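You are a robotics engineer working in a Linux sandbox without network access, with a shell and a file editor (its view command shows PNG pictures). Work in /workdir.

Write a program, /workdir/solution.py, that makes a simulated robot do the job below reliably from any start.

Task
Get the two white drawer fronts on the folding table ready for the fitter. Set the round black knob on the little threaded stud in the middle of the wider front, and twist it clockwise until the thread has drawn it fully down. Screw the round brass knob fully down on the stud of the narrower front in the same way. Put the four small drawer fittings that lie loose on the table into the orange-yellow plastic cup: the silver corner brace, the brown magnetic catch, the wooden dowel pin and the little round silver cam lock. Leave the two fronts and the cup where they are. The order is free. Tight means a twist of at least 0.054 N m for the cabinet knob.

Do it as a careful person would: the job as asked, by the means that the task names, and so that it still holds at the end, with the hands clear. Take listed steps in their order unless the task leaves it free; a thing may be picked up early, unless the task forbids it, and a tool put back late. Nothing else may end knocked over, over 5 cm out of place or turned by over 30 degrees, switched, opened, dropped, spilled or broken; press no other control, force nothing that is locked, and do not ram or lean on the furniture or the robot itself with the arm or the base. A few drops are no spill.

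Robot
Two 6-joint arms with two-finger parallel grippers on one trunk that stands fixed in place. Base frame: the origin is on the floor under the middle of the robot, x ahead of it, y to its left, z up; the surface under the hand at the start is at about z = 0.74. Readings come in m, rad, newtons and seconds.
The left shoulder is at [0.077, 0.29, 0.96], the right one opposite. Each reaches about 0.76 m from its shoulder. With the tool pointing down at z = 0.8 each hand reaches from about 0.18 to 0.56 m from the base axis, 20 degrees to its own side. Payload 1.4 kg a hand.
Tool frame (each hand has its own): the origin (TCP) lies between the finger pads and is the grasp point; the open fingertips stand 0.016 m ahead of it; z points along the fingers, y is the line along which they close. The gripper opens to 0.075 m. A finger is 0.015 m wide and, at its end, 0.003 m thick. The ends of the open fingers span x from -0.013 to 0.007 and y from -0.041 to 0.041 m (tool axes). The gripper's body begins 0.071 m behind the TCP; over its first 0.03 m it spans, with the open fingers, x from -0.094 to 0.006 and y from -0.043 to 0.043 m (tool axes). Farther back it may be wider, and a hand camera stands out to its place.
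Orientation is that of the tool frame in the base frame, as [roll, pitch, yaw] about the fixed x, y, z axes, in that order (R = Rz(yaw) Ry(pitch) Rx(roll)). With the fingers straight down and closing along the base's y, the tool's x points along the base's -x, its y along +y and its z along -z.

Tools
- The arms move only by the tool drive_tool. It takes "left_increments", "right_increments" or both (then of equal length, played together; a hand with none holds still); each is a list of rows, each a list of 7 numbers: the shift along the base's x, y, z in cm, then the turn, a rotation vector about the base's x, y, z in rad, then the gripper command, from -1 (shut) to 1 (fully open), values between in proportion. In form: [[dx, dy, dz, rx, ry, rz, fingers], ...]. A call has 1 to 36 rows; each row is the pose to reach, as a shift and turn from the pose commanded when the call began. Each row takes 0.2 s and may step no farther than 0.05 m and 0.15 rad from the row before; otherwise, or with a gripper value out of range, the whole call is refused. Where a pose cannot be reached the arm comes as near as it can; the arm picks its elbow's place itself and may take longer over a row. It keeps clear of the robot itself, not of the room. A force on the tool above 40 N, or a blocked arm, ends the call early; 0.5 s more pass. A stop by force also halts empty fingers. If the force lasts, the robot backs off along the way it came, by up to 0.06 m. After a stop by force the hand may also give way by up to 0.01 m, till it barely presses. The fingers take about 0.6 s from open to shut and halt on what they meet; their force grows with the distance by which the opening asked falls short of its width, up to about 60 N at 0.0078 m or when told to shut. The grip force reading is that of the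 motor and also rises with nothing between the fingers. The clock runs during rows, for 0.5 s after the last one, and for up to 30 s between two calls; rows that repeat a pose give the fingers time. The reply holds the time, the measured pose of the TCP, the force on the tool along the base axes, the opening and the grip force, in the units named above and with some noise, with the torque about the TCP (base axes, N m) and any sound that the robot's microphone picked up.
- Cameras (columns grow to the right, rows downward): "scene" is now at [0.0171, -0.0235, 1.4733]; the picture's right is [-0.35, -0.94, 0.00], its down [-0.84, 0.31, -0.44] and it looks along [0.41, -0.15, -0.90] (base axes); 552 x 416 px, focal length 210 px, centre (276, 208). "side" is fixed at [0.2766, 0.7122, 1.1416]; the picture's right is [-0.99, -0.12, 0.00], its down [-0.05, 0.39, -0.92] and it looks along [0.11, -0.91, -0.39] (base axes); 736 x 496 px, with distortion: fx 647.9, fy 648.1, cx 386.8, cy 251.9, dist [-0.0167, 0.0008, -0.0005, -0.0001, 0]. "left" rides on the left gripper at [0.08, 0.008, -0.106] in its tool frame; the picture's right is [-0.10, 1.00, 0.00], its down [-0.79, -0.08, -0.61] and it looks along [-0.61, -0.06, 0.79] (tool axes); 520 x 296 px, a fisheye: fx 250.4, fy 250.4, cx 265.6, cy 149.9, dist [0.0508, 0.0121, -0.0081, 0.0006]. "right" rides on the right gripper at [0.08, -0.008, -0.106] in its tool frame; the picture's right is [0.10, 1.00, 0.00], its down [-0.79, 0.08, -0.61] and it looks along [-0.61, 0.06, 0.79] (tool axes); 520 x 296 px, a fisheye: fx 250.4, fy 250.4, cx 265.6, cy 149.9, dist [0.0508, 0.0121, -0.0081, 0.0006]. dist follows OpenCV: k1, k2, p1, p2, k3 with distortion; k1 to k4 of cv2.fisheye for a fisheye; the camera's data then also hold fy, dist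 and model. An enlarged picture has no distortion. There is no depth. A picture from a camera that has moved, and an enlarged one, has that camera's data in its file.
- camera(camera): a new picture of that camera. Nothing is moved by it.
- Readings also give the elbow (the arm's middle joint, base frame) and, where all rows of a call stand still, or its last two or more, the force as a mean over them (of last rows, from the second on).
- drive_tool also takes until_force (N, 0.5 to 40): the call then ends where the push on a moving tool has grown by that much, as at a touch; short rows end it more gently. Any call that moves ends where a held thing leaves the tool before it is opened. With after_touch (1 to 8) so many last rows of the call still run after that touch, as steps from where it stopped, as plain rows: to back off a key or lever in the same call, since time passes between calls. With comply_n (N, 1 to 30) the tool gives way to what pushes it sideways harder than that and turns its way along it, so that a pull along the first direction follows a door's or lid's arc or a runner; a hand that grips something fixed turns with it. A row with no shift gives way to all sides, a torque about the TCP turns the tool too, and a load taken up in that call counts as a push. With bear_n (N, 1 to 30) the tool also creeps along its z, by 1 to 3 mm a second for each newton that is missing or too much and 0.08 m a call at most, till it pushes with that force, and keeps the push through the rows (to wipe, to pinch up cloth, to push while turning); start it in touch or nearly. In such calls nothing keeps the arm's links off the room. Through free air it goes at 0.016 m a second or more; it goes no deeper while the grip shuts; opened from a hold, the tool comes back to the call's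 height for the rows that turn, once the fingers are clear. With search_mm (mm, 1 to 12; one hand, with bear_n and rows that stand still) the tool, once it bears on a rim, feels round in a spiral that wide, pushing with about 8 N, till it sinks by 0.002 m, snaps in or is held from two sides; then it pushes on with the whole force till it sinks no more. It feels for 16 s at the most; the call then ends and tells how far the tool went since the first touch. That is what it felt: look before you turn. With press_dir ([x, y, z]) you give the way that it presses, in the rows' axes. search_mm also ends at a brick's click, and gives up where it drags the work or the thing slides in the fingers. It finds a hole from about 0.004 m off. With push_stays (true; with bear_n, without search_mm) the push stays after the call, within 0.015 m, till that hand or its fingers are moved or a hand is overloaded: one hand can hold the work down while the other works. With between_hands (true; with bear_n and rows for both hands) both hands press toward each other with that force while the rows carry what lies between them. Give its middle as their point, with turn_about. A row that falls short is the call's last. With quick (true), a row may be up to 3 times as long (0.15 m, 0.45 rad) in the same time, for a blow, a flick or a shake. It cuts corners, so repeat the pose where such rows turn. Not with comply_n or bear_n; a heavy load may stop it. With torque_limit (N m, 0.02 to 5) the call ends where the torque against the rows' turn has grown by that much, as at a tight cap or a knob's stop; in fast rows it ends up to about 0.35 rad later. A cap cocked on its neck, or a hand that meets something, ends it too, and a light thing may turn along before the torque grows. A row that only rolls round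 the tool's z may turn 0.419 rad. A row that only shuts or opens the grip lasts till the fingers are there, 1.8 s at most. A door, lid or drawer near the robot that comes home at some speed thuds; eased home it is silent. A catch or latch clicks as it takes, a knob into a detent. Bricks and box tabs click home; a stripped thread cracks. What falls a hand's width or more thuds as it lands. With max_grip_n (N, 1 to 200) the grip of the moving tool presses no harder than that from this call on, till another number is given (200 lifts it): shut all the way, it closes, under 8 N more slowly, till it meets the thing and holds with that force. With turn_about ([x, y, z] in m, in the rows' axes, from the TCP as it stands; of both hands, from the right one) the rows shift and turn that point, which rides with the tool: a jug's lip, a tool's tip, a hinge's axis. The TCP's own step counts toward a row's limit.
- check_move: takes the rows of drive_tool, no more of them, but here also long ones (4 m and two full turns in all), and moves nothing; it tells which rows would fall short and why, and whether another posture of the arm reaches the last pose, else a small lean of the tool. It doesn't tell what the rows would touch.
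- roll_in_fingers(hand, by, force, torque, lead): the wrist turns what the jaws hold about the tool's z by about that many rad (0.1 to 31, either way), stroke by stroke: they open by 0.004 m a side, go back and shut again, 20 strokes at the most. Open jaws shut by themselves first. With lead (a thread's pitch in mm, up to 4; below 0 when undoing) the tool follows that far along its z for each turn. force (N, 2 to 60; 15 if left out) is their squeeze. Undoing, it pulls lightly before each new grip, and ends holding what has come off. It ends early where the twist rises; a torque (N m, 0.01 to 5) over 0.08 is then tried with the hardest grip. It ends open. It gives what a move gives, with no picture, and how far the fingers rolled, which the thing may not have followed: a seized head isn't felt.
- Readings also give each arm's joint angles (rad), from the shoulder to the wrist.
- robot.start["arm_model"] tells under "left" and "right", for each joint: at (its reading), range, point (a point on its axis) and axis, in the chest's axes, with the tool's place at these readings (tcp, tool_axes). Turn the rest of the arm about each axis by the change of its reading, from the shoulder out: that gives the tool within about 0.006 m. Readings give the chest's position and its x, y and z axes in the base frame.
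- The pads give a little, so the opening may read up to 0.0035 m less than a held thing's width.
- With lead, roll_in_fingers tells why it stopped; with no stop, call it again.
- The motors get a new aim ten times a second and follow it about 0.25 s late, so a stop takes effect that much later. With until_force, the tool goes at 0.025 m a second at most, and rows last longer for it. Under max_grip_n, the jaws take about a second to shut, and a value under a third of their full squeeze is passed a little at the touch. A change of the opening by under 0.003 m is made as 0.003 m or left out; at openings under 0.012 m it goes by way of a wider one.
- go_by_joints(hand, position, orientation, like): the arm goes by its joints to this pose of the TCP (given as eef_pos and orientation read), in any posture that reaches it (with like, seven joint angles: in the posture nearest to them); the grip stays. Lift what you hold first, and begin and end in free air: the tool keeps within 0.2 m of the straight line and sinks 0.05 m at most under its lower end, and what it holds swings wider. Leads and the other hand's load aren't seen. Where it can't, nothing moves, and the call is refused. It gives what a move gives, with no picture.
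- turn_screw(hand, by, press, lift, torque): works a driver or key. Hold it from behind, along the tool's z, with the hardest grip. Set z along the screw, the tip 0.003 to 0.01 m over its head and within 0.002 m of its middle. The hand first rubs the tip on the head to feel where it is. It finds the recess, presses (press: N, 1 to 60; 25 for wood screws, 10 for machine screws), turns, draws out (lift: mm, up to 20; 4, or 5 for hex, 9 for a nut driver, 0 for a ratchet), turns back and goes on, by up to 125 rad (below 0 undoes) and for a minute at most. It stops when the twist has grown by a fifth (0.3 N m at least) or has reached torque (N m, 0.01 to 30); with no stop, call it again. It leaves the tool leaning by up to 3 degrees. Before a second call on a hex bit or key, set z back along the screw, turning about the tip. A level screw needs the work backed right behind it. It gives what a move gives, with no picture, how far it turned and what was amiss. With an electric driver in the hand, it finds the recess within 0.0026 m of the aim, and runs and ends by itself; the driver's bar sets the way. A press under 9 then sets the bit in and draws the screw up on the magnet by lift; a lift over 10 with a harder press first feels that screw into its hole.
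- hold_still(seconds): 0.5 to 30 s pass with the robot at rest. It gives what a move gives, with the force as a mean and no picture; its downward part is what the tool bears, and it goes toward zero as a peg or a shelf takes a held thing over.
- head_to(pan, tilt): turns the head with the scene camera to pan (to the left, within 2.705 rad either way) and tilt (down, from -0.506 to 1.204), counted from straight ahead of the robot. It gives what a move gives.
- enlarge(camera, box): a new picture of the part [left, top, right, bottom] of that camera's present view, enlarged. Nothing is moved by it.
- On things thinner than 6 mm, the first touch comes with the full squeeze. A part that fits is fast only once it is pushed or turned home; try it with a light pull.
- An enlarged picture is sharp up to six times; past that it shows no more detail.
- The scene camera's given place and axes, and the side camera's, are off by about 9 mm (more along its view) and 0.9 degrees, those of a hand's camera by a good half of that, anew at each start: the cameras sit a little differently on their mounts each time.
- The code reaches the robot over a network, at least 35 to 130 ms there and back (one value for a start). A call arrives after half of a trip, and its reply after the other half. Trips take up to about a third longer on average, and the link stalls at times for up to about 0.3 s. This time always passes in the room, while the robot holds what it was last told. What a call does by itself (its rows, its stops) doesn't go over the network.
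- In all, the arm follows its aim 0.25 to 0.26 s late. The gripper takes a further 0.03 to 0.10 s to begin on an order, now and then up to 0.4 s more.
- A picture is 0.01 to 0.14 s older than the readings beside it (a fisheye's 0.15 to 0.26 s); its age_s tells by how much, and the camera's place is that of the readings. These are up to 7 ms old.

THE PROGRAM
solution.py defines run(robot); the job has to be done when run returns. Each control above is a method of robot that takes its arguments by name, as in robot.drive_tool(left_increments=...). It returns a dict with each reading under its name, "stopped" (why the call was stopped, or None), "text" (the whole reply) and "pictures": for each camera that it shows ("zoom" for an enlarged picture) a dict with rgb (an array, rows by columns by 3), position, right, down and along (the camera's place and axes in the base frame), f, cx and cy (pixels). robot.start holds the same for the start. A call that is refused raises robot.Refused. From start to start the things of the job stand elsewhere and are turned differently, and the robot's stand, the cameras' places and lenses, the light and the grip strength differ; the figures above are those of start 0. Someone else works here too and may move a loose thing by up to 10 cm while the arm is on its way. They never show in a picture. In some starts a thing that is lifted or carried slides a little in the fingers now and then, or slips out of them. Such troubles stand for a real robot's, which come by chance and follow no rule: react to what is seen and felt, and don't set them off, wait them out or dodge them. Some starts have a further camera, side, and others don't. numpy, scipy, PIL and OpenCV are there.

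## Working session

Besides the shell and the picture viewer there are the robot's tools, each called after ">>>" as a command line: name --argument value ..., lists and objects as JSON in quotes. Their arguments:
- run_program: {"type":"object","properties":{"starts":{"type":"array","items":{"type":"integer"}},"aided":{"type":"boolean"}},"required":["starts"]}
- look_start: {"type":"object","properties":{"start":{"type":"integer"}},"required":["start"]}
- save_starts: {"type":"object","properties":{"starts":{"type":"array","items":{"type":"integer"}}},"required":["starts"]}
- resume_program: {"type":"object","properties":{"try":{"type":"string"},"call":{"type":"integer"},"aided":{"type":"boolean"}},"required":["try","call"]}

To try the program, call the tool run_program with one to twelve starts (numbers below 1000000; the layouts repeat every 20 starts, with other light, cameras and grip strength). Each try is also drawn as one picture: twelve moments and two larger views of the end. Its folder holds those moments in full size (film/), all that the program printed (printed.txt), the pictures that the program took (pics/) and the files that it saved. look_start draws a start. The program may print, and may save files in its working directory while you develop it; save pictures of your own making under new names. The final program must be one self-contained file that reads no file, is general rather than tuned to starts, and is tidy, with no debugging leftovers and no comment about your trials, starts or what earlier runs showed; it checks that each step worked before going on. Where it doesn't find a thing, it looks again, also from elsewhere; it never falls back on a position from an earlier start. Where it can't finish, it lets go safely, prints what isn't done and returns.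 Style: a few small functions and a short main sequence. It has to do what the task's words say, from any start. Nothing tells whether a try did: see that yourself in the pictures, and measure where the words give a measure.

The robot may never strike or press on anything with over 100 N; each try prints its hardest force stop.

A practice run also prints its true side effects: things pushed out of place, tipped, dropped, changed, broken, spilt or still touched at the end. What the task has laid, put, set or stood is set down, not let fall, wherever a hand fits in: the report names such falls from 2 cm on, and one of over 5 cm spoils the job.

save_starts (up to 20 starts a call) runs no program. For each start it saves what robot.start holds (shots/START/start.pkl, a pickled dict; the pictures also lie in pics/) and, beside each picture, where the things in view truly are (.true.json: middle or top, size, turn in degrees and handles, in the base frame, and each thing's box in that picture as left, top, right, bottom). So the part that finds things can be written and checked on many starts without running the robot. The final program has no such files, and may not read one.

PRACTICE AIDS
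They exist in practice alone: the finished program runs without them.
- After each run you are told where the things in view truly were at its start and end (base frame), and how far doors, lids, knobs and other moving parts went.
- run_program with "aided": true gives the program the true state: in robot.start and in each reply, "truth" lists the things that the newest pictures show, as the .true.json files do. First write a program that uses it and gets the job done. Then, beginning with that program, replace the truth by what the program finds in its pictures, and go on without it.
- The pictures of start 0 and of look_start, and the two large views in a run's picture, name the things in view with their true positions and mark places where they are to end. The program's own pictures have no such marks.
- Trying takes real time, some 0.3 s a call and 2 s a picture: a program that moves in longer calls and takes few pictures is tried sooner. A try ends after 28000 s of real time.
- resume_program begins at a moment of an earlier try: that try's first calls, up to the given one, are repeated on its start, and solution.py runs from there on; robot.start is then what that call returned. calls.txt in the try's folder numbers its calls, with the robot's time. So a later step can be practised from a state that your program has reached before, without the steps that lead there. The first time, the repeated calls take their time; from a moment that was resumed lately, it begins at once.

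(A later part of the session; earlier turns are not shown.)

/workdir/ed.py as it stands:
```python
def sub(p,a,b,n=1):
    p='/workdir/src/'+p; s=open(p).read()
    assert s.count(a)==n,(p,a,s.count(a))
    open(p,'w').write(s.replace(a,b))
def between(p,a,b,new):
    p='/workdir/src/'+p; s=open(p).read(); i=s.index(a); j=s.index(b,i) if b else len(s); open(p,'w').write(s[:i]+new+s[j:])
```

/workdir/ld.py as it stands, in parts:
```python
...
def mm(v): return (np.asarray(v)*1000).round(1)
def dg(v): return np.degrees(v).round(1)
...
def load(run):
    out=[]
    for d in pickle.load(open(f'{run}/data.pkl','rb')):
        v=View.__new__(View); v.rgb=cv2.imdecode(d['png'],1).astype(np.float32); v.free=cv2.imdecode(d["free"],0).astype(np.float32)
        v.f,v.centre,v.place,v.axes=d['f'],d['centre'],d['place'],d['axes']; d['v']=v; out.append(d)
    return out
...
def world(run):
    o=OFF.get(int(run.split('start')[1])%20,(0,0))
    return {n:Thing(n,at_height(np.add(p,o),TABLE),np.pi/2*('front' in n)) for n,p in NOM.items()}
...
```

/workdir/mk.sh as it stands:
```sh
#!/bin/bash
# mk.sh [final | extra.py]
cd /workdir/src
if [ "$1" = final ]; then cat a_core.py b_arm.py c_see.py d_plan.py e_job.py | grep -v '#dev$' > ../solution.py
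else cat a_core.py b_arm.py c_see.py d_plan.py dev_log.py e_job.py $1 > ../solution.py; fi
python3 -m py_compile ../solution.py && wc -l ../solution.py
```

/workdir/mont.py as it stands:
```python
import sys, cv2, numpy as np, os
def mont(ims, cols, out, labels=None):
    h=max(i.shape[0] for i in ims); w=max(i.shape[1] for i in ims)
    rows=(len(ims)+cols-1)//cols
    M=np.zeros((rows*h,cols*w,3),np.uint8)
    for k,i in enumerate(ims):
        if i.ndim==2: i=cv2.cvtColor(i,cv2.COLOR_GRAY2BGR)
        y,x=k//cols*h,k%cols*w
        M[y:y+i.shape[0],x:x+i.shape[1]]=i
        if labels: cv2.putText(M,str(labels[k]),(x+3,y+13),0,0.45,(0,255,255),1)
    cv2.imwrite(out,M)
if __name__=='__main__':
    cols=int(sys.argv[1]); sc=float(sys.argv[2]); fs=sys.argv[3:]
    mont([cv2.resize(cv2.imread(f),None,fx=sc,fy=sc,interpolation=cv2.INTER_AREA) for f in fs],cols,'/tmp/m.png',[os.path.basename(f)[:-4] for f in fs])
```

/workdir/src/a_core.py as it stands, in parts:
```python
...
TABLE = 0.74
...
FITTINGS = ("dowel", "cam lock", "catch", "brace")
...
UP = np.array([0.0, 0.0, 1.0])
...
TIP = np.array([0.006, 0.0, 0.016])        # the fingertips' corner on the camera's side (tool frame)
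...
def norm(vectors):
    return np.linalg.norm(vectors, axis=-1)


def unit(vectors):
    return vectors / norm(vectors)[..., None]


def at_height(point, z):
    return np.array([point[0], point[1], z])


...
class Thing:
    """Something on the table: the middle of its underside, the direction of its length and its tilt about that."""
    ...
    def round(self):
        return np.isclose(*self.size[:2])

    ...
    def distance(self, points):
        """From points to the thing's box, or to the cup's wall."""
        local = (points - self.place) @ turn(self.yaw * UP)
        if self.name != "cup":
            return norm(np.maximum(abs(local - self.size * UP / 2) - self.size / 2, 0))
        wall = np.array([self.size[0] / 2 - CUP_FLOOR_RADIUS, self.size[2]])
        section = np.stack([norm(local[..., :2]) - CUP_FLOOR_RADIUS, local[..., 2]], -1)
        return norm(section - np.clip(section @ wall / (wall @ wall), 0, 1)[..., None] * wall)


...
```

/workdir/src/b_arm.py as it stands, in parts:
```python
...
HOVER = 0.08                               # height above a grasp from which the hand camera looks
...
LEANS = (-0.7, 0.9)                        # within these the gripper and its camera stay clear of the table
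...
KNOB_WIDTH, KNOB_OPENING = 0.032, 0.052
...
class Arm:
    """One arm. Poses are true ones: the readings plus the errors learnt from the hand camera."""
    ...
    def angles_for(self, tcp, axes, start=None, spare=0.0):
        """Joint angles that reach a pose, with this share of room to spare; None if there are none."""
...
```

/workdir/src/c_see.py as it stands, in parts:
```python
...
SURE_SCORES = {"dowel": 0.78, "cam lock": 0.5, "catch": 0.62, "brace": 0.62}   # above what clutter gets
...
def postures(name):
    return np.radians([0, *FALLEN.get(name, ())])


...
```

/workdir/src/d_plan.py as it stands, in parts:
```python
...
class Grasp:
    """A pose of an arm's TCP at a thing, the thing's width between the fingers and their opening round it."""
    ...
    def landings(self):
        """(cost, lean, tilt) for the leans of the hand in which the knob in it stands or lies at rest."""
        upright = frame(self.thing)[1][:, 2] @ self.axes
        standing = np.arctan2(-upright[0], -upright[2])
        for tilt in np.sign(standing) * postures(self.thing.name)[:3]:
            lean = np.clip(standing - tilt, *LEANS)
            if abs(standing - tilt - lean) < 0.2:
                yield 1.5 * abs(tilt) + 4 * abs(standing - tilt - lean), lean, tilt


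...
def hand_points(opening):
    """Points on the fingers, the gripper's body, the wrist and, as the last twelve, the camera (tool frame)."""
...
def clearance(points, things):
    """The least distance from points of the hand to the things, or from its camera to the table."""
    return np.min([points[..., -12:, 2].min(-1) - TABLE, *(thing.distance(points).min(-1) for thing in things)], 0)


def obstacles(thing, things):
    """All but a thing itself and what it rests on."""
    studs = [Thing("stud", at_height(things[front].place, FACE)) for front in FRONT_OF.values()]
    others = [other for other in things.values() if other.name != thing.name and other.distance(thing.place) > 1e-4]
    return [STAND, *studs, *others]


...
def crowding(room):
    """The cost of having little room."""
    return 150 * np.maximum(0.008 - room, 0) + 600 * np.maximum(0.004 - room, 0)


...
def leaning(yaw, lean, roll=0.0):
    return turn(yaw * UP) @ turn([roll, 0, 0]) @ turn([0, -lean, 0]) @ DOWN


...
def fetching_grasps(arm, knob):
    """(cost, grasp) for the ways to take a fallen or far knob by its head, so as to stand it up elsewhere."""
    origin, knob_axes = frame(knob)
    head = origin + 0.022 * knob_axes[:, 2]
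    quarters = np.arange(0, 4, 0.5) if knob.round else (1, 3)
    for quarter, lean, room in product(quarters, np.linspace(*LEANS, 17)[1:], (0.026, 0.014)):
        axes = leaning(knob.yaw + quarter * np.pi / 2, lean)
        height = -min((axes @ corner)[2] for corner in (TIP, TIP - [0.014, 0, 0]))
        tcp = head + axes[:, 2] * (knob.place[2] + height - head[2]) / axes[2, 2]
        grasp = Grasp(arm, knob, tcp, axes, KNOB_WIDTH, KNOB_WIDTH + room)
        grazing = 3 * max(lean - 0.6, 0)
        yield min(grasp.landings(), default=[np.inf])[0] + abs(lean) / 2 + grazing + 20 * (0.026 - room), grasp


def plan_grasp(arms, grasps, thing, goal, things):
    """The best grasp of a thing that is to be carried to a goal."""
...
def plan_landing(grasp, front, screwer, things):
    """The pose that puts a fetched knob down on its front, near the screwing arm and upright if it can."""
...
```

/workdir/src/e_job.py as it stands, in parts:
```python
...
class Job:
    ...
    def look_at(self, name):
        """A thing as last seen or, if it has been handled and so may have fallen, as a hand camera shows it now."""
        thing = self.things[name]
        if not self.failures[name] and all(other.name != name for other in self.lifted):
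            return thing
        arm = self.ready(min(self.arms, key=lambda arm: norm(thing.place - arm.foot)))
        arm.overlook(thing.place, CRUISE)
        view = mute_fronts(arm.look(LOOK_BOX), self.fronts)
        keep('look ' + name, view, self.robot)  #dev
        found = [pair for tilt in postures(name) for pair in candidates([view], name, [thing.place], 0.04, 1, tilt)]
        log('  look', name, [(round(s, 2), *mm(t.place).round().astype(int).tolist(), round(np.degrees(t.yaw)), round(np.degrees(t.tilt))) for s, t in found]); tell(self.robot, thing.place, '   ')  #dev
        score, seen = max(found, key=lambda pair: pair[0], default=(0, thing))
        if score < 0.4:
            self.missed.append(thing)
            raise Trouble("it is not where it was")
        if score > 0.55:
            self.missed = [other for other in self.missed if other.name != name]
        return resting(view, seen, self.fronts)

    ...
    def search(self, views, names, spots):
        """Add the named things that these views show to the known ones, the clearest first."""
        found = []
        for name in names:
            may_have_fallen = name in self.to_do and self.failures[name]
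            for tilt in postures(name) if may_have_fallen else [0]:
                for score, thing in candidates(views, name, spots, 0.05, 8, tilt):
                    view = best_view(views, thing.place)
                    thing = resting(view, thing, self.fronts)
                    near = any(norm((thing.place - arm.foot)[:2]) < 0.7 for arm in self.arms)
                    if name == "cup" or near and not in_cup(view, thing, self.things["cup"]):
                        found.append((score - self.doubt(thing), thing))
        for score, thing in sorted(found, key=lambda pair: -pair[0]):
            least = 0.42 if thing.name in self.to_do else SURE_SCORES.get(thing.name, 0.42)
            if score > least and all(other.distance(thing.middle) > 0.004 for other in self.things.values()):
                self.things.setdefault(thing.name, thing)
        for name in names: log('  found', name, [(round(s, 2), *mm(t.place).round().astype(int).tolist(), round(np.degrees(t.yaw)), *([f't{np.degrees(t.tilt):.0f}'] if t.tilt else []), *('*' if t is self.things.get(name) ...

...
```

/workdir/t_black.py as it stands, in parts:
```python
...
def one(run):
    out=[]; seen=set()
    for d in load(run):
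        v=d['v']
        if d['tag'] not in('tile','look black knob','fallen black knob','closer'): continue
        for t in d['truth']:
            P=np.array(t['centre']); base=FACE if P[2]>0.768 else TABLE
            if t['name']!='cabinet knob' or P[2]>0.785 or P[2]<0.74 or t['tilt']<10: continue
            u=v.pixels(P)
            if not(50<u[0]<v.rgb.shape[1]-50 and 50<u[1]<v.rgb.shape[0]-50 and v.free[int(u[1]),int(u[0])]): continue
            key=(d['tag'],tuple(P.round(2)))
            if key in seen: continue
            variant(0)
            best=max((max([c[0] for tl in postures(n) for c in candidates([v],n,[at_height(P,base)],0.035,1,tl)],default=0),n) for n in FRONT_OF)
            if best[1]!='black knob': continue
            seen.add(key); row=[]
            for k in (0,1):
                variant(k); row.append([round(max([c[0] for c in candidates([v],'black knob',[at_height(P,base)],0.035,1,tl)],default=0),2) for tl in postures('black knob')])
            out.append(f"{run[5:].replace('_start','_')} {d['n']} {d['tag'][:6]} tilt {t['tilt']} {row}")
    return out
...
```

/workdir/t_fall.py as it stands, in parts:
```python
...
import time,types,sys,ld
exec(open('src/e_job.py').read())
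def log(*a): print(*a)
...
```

```bash
cd /workdir; sed -i "s/{d\['n'\]}/{d.get('n')}/" t_black.py; time python3 t_black.py
```

```text
013_0 None tile tilt 68 [[0.57, 0.67, 0.46, 0.35], [0.55, 0.86, 0.54, 0.51]]
013_15 None fallen tilt 68 [[0.31, 0.37, 0.29, 0.23], [0.31, 0.47, 0.27, 0.32]]
013_15 None tile tilt 68 [[0.35, 0.37, 0.3, 0.24], [0.35, 0.51, 0.3, 0.38]]
013_16 None fallen tilt 68 [[0.23, 0.39, 0.24, 0.2], [0.23, 0.5, 0.31, 0.27]]
013_16 None tile tilt 68 [[0.27, 0.5, 0.44, 0.24], [0.3, 0.56, 0.48, 0.28]]
013_2 None tile tilt 68 [[0.44, 0.68, 0.42, 0.27], [0.44, 0.89, 0.5, 0.43]]
013_3 None fallen tilt 68 [[0.31, 0.49, 0.43, 0.22], [0.31, 0.59, 0.39, 0.24]]
013_3 None tile tilt 68 [[0.27, 0.34, 0.38, 0.23], [0.27, 0.4, 0.49, 0.26]]
013_5 None fallen tilt 68 [[0.37, 0.56, 0.5, 0.23], [0.37, 0.69, 0.7, 0.25]]
013_5 None fallen tilt 68 [[0.37, 0.55, 0.51, 0.23], [0.37, 0.69, 0.72, 0.25]]
016_84 381 tile tilt 180 [[0.61, 0.52, 0.36, 0.69], [0.55, 0.54, 0.45, 0.68]]
016_84 475 tile tilt 68 [[0.4, 0.59, 0.39, 0.36], [0.38, 0.84, 0.51, 0.48]]
016_87 508 tile tilt 180 [[0.63, 0.39, 0.37, 0.6], [0.63, 0.43, 0.44, 0.68]]
016_93 308 tile tilt 68 [[0.4, 0.58, 0.35, 0.26], [0.41, 0.79, 0.44, 0.42]]
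018_120 292 tile tilt 68 [[0.29, 0.41, 0.33, 0.17], [0.29, 0.49, 0.41, 0.29]]
018_120 314 look b tilt 68 [[0.32, 0.37, 0.28, 0], [0.28, 0.44, 0.36, 0.32]]
018_120 345 closer tilt 68 [[0.31, 0.46, 0.37, 0.24], [0.34, 0.62, 0.42, 0.38]]
018_121 300 look b tilt 180 [[0.42, 0.52, 0.44, 0.6], [0.39, 0.61, 0.55, 0.72]]
018_121 348 look b tilt 102 [[0.41, 0.5, 0.68, 0.28], [0.42, 0.67, 0.88, 0.4]]
018_121 378 look b tilt 68 [[0.48, 0.71, 0.64, 0.34], [0.46, 0.86, 0.83, 0.44]]
018_131 308 look b tilt 180 [[0.43, 0.51, 0.47, 0.69], [0.38, 0.52, 0.57, 0.75]]
018_131 339 look b tilt 101 [[0.41, 0.53, 0.64, 0.28], [0.42, 0.76, 0.87, 0.35]]
018_131 369 look b tilt 68 [[0.5, 0.69, 0.54, 0.36], [0.49, 0.85, 0.75, 0.39]]
018_133 280 tile tilt 127 [[0.76, 0.61, 0.41, 0.55], [0.75, 0.61, 0.48, 0.79]]
018_133 302 look b tilt 127 [[0.67, 0.76, 0.36, 0.47], [0.66, 0.79, 0.47, 0.65]]
018_133 515 look b tilt 180 [[0.63, 0.71, 0.63, 0.78], [0.6, 0.75, 0.73, 0.97]]
018_133 544 look b tilt 102 [[0.35, 0.41, 0.67, 0.32], [0.4, 0.61, 0.89, 0.3]]
018_133 572 look b tilt 68 [[0.48, 0.71, 0.62, 0.4], [0.43, 0.9, 0.89, 0.42]]
real	0m40.658s
user	1m12.896s
sys	0m2.263s
```

```bash
cd /workdir; python3 - <<'E'
from ed import *
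sub('e_job.py','if score < 0.4:','if score < 0.33:')
sub('e_job.py','''            least = 0.42 if thing.name in self.to_do else SURE_SCORES.get(thing.name, 0.42)
''','''            least = 0.42 - 0.035 * min(self.failures[thing.name], 2)
            least = least if thing.name in self.to_do else SURE_SCORES.get(thing.name, 0.42)
''')
sub('d_plan.py','postures(self.thing.name)[:3]','postures(self.thing.name)')
sub('a_core.py','''        """From points to the thing's box, or to the cup's wall."""''','''        """From points to the thing's box (below 0 within it), or to the cup's wall."""''')
sub('a_core.py','''            return norm(np.maximum(abs(local - self.size * UP / 2) - self.size / 2, 0))
''','''            gaps = np.where(UP, local - self.size, abs(local) - self.size / 2)
            return norm(np.maximum(gaps, 0)) + np.minimum(gaps.max(-1), 0)
''')
E
cat t_fetch.py
```

```text
from ld import *
import time,types,sys,collections
r=types.SimpleNamespace(start=pickle.load(open('shots/0/start.pkl','rb'))); arms=[Arm(r,'left'),Arm(r,'right')]
rng=np.random.default_rng(int(sys.argv[1])); N=0; C=collections.defaultdict(list); t0=time.time()
while N<int(sys.argv[2]):
    st=rng.integers(20); W=world(f'start{st}'); n=str(rng.choice(list(FRONT_OF))); a=rng.uniform(0,7); tilt=rng.choice([68,68,68,102,180])
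    k=W[n]=Thing(n,W[n].place+rng.uniform(0,.14)*np.array([np.cos(a),np.sin(a),0]),rng.uniform(0,7),np.radians(tilt))
    pts=np.vstack(SHAPES[n])@frame(k)[1].T+frame(k)[0]
    if any(o is not k and o.distance(pts).min()<.001 for o in W.values()) or k.place[0]<.17: continue
    N+=1; fr=W[FRONT_OF[n]]; scr=min(arms,key=lambda a:norm(fr.place-a.foot)); out=f'{st} {n} {tilt} {mm(k.place)[:2]} {dg(k.yaw)}:'; cm=1; ok=False
    try:
        for rounds in range(5):
            k=W[n]
            if not k.tilt and norm((k.place-scr.foot)[:2])<0.47: ok=True; break
            g=plan_grasp(arms,fetching_grasps,k,fr.place,W); c=clearance(g.tcp+hand_points(g.opening)@g.axes.T,obstacles(k,W))
            out+=f" | {g.arm.side} {dg(np.arctan2(-g.axes[2,0],-g.axes[2,2]))} clr {mm(c)}"
            p=plan_landing(g,fr,scr,W); c2=clearance(p.tcp+hand_points(g.opening)@p.axes.T,obstacles(p.thing,W)); cm=min(cm,c,c2)
            ax=p.axes@g.axes.T@frame(k)[1][:,2]; assert ax@frame(p.thing)[1][:,2]>np.cos(.21)
            out+=f" -> {dg(np.arctan2(-p.axes[2,0],-p.axes[2,2]))} t{dg(p.thing.tilt)} clr {mm(c2)}"; W[n]=p.thing
    except Trouble as e: out+=str(e)
    C[tilt].append(rounds if ok else 9)
    if not ok or cm<.003: print('ok ' if ok else 'BAD',out)
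for k,v in C.items(): print(k,collections.Counter(v))
print(time.time()-t0)
```

```bash
cd /workdir; cat > t_x.py <<'E'
from ld import *
import types
r=types.SimpleNamespace(start=pickle.load(open('shots/16/start.pkl','rb'))); arms=[Arm(r,'left'),Arm(r,'right')]
W=world('start16'); W['wide front'].place[0]=0.347
for n in FITTINGS: del W[n]
k=W['black knob']=Thing('black knob',np.array([.244,-.218,TABLE]),0,np.pi); fr=W['wide front']
g=plan_grasp(arms,fetching_grasps,k,fr.place,W); print(g.arm.side,mm(g.tcp),dg(g.axes[:,2]),dg(g.axes[:,1]),g.opening,mm(clearance(g.tcp+hand_points(g.opening)@g.axes.T,obstacles(k,W))),list(g.landings()))
p=plan_landing(g,fr,arms[1],W); print(p.thing,dg(p.axes[:,2]))
E
python3 t_x.py; (python3 t_fetch.py 1 60 > /tmp/a1 &  python3 t_fetch.py 2 60 > /tmp/a2; wait); cat /tmp/a1 /tmp/a2 | cut -c1-230
```

```text
right [ 247.8 -218.   757.6] [-16.9   0.  -54.7] [ 0.  57.3  0. ] 0.057999999999999996 -2.7 [(np.float64(3.3157810217736325), np.float64(0.9), np.float64(1.7802358370342162)), (np.float64(4.71238898038469), np.float64(-0.2999999999999998), np.float64(3.141592653589793))]
Thing(name='black knob', place=array([ 0.381, -0.366,  0.759]), yaw=np.float64(0.01658269077753083), tilt=np.float64(1.7802358370342162)) [  0.7 -44.9 -35.6]
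ok  2 brass knob 68 [320.6  53.1] 220.4: | right -11.5 clr -2.2 -> 51.6 t0.0 clr 13.7
ok  18 black knob 68 [301.2 -34.8] 46.5: | right 34.4 clr -2.4 -> -33.6 t0.0 clr 74.6
ok  5 brass knob 68 [320.1 105.5] 118.4: | left 5.7 clr -4.7 -> 5.7 t68.0 clr 34.4 | left -17.2 clr 35.7 -> 50.8 t0.0 clr 25.8
68 Counter({1: 27, 2: 5})
180 Counter({3: 16})
102 Counter({2: 11, 3: 1})
7.570575714111328
ok  3 brass knob 68 [232.6 -50.2] 274.0: | right -11.5 clr 1.9 -> -11.5 t68.0 clr 24.4 | right -17.2 clr 24.5 -> 50.8 t0.0 clr 13.6
ok  6 brass knob 102 [191.1 182.5] 188.9: | left -34.4 clr -12.4 -> -34.4 t102.0 clr 17.6 | left -0.0 clr 31.6 -> -34.0 t68.0 clr 15.2 | left -17.2 clr 35.7 -> 50.8 t0.0 clr 25.8
ok  4 brass knob 102 [194.5 -26.7] 335.0: | right -28.6 clr -2.9 -> -28.6 t102.0 clr 33.3 | right -0.0 clr 41.7 -> -34.0 t68.0 clr 22.7 | right -17.2 clr 21.9 -> 50.8 t0.0 clr 31.3
ok  16 brass knob 68 [194.5 -85.8] 375.9: | left -5.7 clr -8.9 -> 51.6 t0.0 clr 30.0
ok  16 brass knob 180 [174.8 -74.6] 386.9: | right -34.4 clr 0.6 -> 43.6 t102.0 clr 47.6 | left -0.0 clr 37.0 -> 34.0 t68.0 clr 56.6 | left -17.2 clr 41.1 -> 50.8 t0.0 clr 31.3
ok  11 black knob 102 [402.4 -31.2] 104.1: | left -22.9 clr -2.3 -> -22.9 t102.0 clr 23.7 | left -5.7 clr 19.1 -> -39.7 t68.0 clr 35.0 | right 11.5 clr 42.4 -> 11.5 t68.0 clr 88.1 | right -17.2 clr 88.0 -> 50.8 t0.0 clr 31.3
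ok  6 black knob 68 [ 288.5 -137.8] 22.7: | right 28.6 clr 2.6 -> -39.4 t0.0 clr 13.0
ok  10 black knob 102 [ 203.9 -208.9] 195.4: | left 17.2 clr -18.8 -> -16.8 t68.0 clr 20.0 | right -11.5 clr 16.8 -> 51.6 t0.0 clr 29.9
68 Counter({1: 27, 2: 7, 3: 1})
102 Counter({2: 12, 3: 2, 4: 1})
180 Counter({3: 10})
8.73370885848999
```

```bash
cd /workdir; cat >> t_x.py <<'E'
rows=[]
for arm in arms:
  for c,g in fetching_grasps(arm,k):
    room=clearance((g.tcp+np.outer([0,.02,.04],UP))[:,None]+hand_points(g.opening)@g.axes.T,obstacles(k,W)).min()
    if room>-0.004 and c<99:
        tcps=g.tcp+0.008*unit(at_height(g.tcp-arm.foot,0))+np.outer([0,HOVER],UP)
        rows.append((round(c+crowding(room),1),arm.side,dg(g.axes[:2,2]).tolist(),dg(g.axes[:2,0]).tolist(),round(g.opening,3),mm(room),[arm.angles_for(t,g.axes,spare=.5) is not None for t in tcps]))
for r_ in sorted(rows,key=lambda r:r[0]):
    if any(r_[-1]) or r_[1]=='right' and r_[0]<6: print(r_)
E
python3 t_x.py | tail -n +3 | head -50
```

```text
(np.float64(4.8), 'right', [-11.4, 0.0], [56.2, -0.0], 0.058, np.float64(8.0), [False, False])
(np.float64(5.0), 'right', [-27.5, 0.0], [50.3, -0.0], 0.058, np.float64(2.9), [False, False])
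(np.float64(5.1), 'right', [-11.4, 0.0], [56.2, -0.0], 0.046, np.float64(8.0), [False, False])
(np.float64(5.1), 'right', [-16.9, 0.0], [54.7, -0.0], 0.058, np.float64(6.2), [False, False])
(np.float64(5.3), 'right', [-27.5, 0.0], [50.3, -0.0], 0.046, np.float64(2.9), [False, False])
(np.float64(5.4), 'right', [-16.9, 0.0], [54.7, -0.0], 0.046, np.float64(6.2), [False, False])
(np.float64(5.4), 'right', [-22.3, 0.0], [52.8, -0.0], 0.058, np.float64(4.5), [False, False])
(np.float64(5.7), 'right', [-22.3, 0.0], [52.8, -0.0], 0.046, np.float64(4.5), [False, False])
(np.float64(5.8), 'right', [-32.4, 0.0], [47.3, -0.0], 0.058, np.float64(1.4), [False, False])
(np.float64(9.1), 'right', [-16.9, 0.0], [-54.7, 0.0], 0.058, np.float64(-2.7), [True, True])
(np.float64(9.1), 'right', [-5.7, 0.0], [-57.0, 0.0], 0.058, np.float64(-1.0), [True, True])
(np.float64(9.3), 'right', [-16.9, 0.0], [-54.7, 0.0], 0.046, np.float64(-2.7), [True, True])
(np.float64(9.4), 'right', [-5.7, 0.0], [-57.0, 0.0], 0.046, np.float64(-1.0), [True, True])
(np.float64(9.8), 'right', [-11.4, 0.0], [-56.2, 0.0], 0.058, np.float64(-1.9), [True, True])
(np.float64(10.1), 'right', [-11.4, 0.0], [-56.2, 0.0], 0.046, np.float64(-1.9), [True, True])
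```

```bash
cd /workdir; python3 - <<'E'
from ed import *
sub('d_plan.py','''    for quarter, lean, room in product(quarters, np.linspace(*LEANS, 17)[1:], (0.026, 0.014)):
        axes = leaning(knob.yaw + quarter * np.pi / 2, lean)
        height = -min((axes @ corner)[2] for corner in (TIP, TIP - [0.014, 0, 0]))
        tcp = head + axes[:, 2] * (knob.place[2] + height - head[2]) / axes[2, 2]
        grasp = Grasp(arm, knob, tcp, axes, KNOB_WIDTH, KNOB_WIDTH + room)
        grazing = 3 * max(lean - 0.6, 0)
        yield min(grasp.landings(), default=[np.inf])[0] + abs(lean) / 2 + grazing + 20 * (0.026 - room), grasp
''','''    for quarter, lean, room, aside in product(quarters, np.linspace(*LEANS, 17)[1:], (0.026, 0.014), (0, 0.006)):
        axes = leaning(knob.yaw + quarter * np.pi / 2, lean)
        height = -min((axes @ corner)[2] for corner in (TIP, TIP - [0.014, 0, 0]))
        tcp = head + aside * axes[:, 0]
        tcp += axes[:, 2] * (knob.place[2] + height - tcp[2]) / axes[2, 2]
        grasp = Grasp(arm, knob, tcp, axes, KNOB_WIDTH, KNOB_WIDTH + room)
        cost = abs(lean) / 2 + 3 * max(lean - 0.6, 0) + 20 * (0.026 - room) + 100 * aside
        yield cost + min(grasp.landings(), default=[np.inf])[0], grasp
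''')
E
python3 t_x.py | head -2;  (python3 t_fetch.py 1 60 > /tmp/a1 &  python3 t_fetch.py 2 60 > /tmp/a2; wait); cat /tmp/a1 /tmp/a2 | cut -c1-230
```

```text
right [ 247.8 -218.   757.6] [-16.9   0.  -54.7] [ 0.  57.3  0. ] 0.057999999999999996 -2.7 [(np.float64(3.3157810217736325), np.float64(0.9), np.float64(1.7802358370342162)), (np.float64(4.71238898038469), np.float64(-0.2999999999999998), np.float64(3.141592653589793))]
Thing(name='black knob', place=array([ 0.381, -0.366,  0.759]), yaw=np.float64(0.01658269077753083), tilt=np.float64(1.7802358370342162)) [  0.7 -44.9 -35.6]
ok  2 brass knob 68 [320.6  53.1] 220.4: | left 40.1 clr -1.2 -> -27.9 t0.0 clr 39.6
ok  18 black knob 68 [301.2 -34.8] 46.5: | right 34.4 clr -2.4 -> -33.6 t0.0 clr 74.6
ok  5 brass knob 68 [320.1 105.5] 118.4: | left 5.7 clr -4.7 -> 5.7 t68.0 clr 34.4 | left -17.2 clr 35.7 -> 50.8 t0.0 clr 25.8
68 Counter({1: 27, 2: 5})
180 Counter({3: 16})
102 Counter({2: 11, 3: 1})
9.110158205032349
ok  3 brass knob 68 [232.6 -50.2] 274.0: | right -11.5 clr 1.9 -> -11.5 t68.0 clr 24.4 | right -17.2 clr 24.5 -> 50.8 t0.0 clr 13.6
ok  6 brass knob 102 [191.1 182.5] 188.9: | left -34.4 clr -12.4 -> -34.4 t102.0 clr 17.6 | left -0.0 clr 31.6 -> -34.0 t68.0 clr 15.2 | left -17.2 clr 35.7 -> 50.8 t0.0 clr 25.8
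ok  4 brass knob 102 [194.5 -26.7] 335.0: | right -28.6 clr -2.9 -> -28.6 t102.0 clr 33.3 | right -0.0 clr 41.7 -> -34.0 t68.0 clr 22.7 | right -17.2 clr 21.9 -> 50.8 t0.0 clr 31.3
ok  16 brass knob 68 [194.5 -85.8] 375.9: | left -5.7 clr -8.9 -> 51.6 t0.0 clr 30.0
ok  16 brass knob 180 [174.8 -74.6] 386.9: | right -34.4 clr 0.6 -> 43.6 t102.0 clr 47.6 | left -0.0 clr 37.0 -> 34.0 t68.0 clr 56.6 | left -17.2 clr 41.1 -> 50.8 t0.0 clr 31.3
ok  11 black knob 102 [402.4 -31.2] 104.1: | right 17.2 clr 0.7 -> 51.2 t68.0 clr 20.1 | right -17.2 clr 88.0 -> 50.8 t0.0 clr 31.3
ok  6 black knob 68 [ 288.5 -137.8] 22.7: | right 28.6 clr 2.6 -> -39.4 t0.0 clr 13.0
ok  10 black knob 102 [ 203.9 -208.9] 195.4: | left 17.2 clr -18.8 -> -16.8 t68.0 clr 20.0 | right -11.5 clr 16.8 -> 51.6 t0.0 clr 29.9
68 Counter({1: 27, 2: 7, 3: 1})
102 Counter({2: 13, 3: 2})
180 Counter({3: 10})
11.36345100402832
```

```bash
cd /workdir; python3 - <<'E'
from ed import *
sub('d_plan.py','''    for quarter, lean, room, aside in product(quarters, np.linspace(*LEANS, 17)[1:], (0.026, 0.014), (0, 0.006)):''','''    for quarter, lean, room in product(quarters, np.linspace(*LEANS, 17)[1:], (0.026, 0.014)):''')
sub('d_plan.py','''        tcp = head + aside * axes[:, 0]
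        tcp += axes[:, 2] * (knob.place[2] + height - tcp[2]) / axes[2, 2]
''','''        tcp = head + axes[:, 2] * (knob.place[2] + height - head[2]) / axes[2, 2]
''')
sub('d_plan.py',' + 100 * aside','')
E
./mk.sh
```

```text
1418 ../solution.py
```

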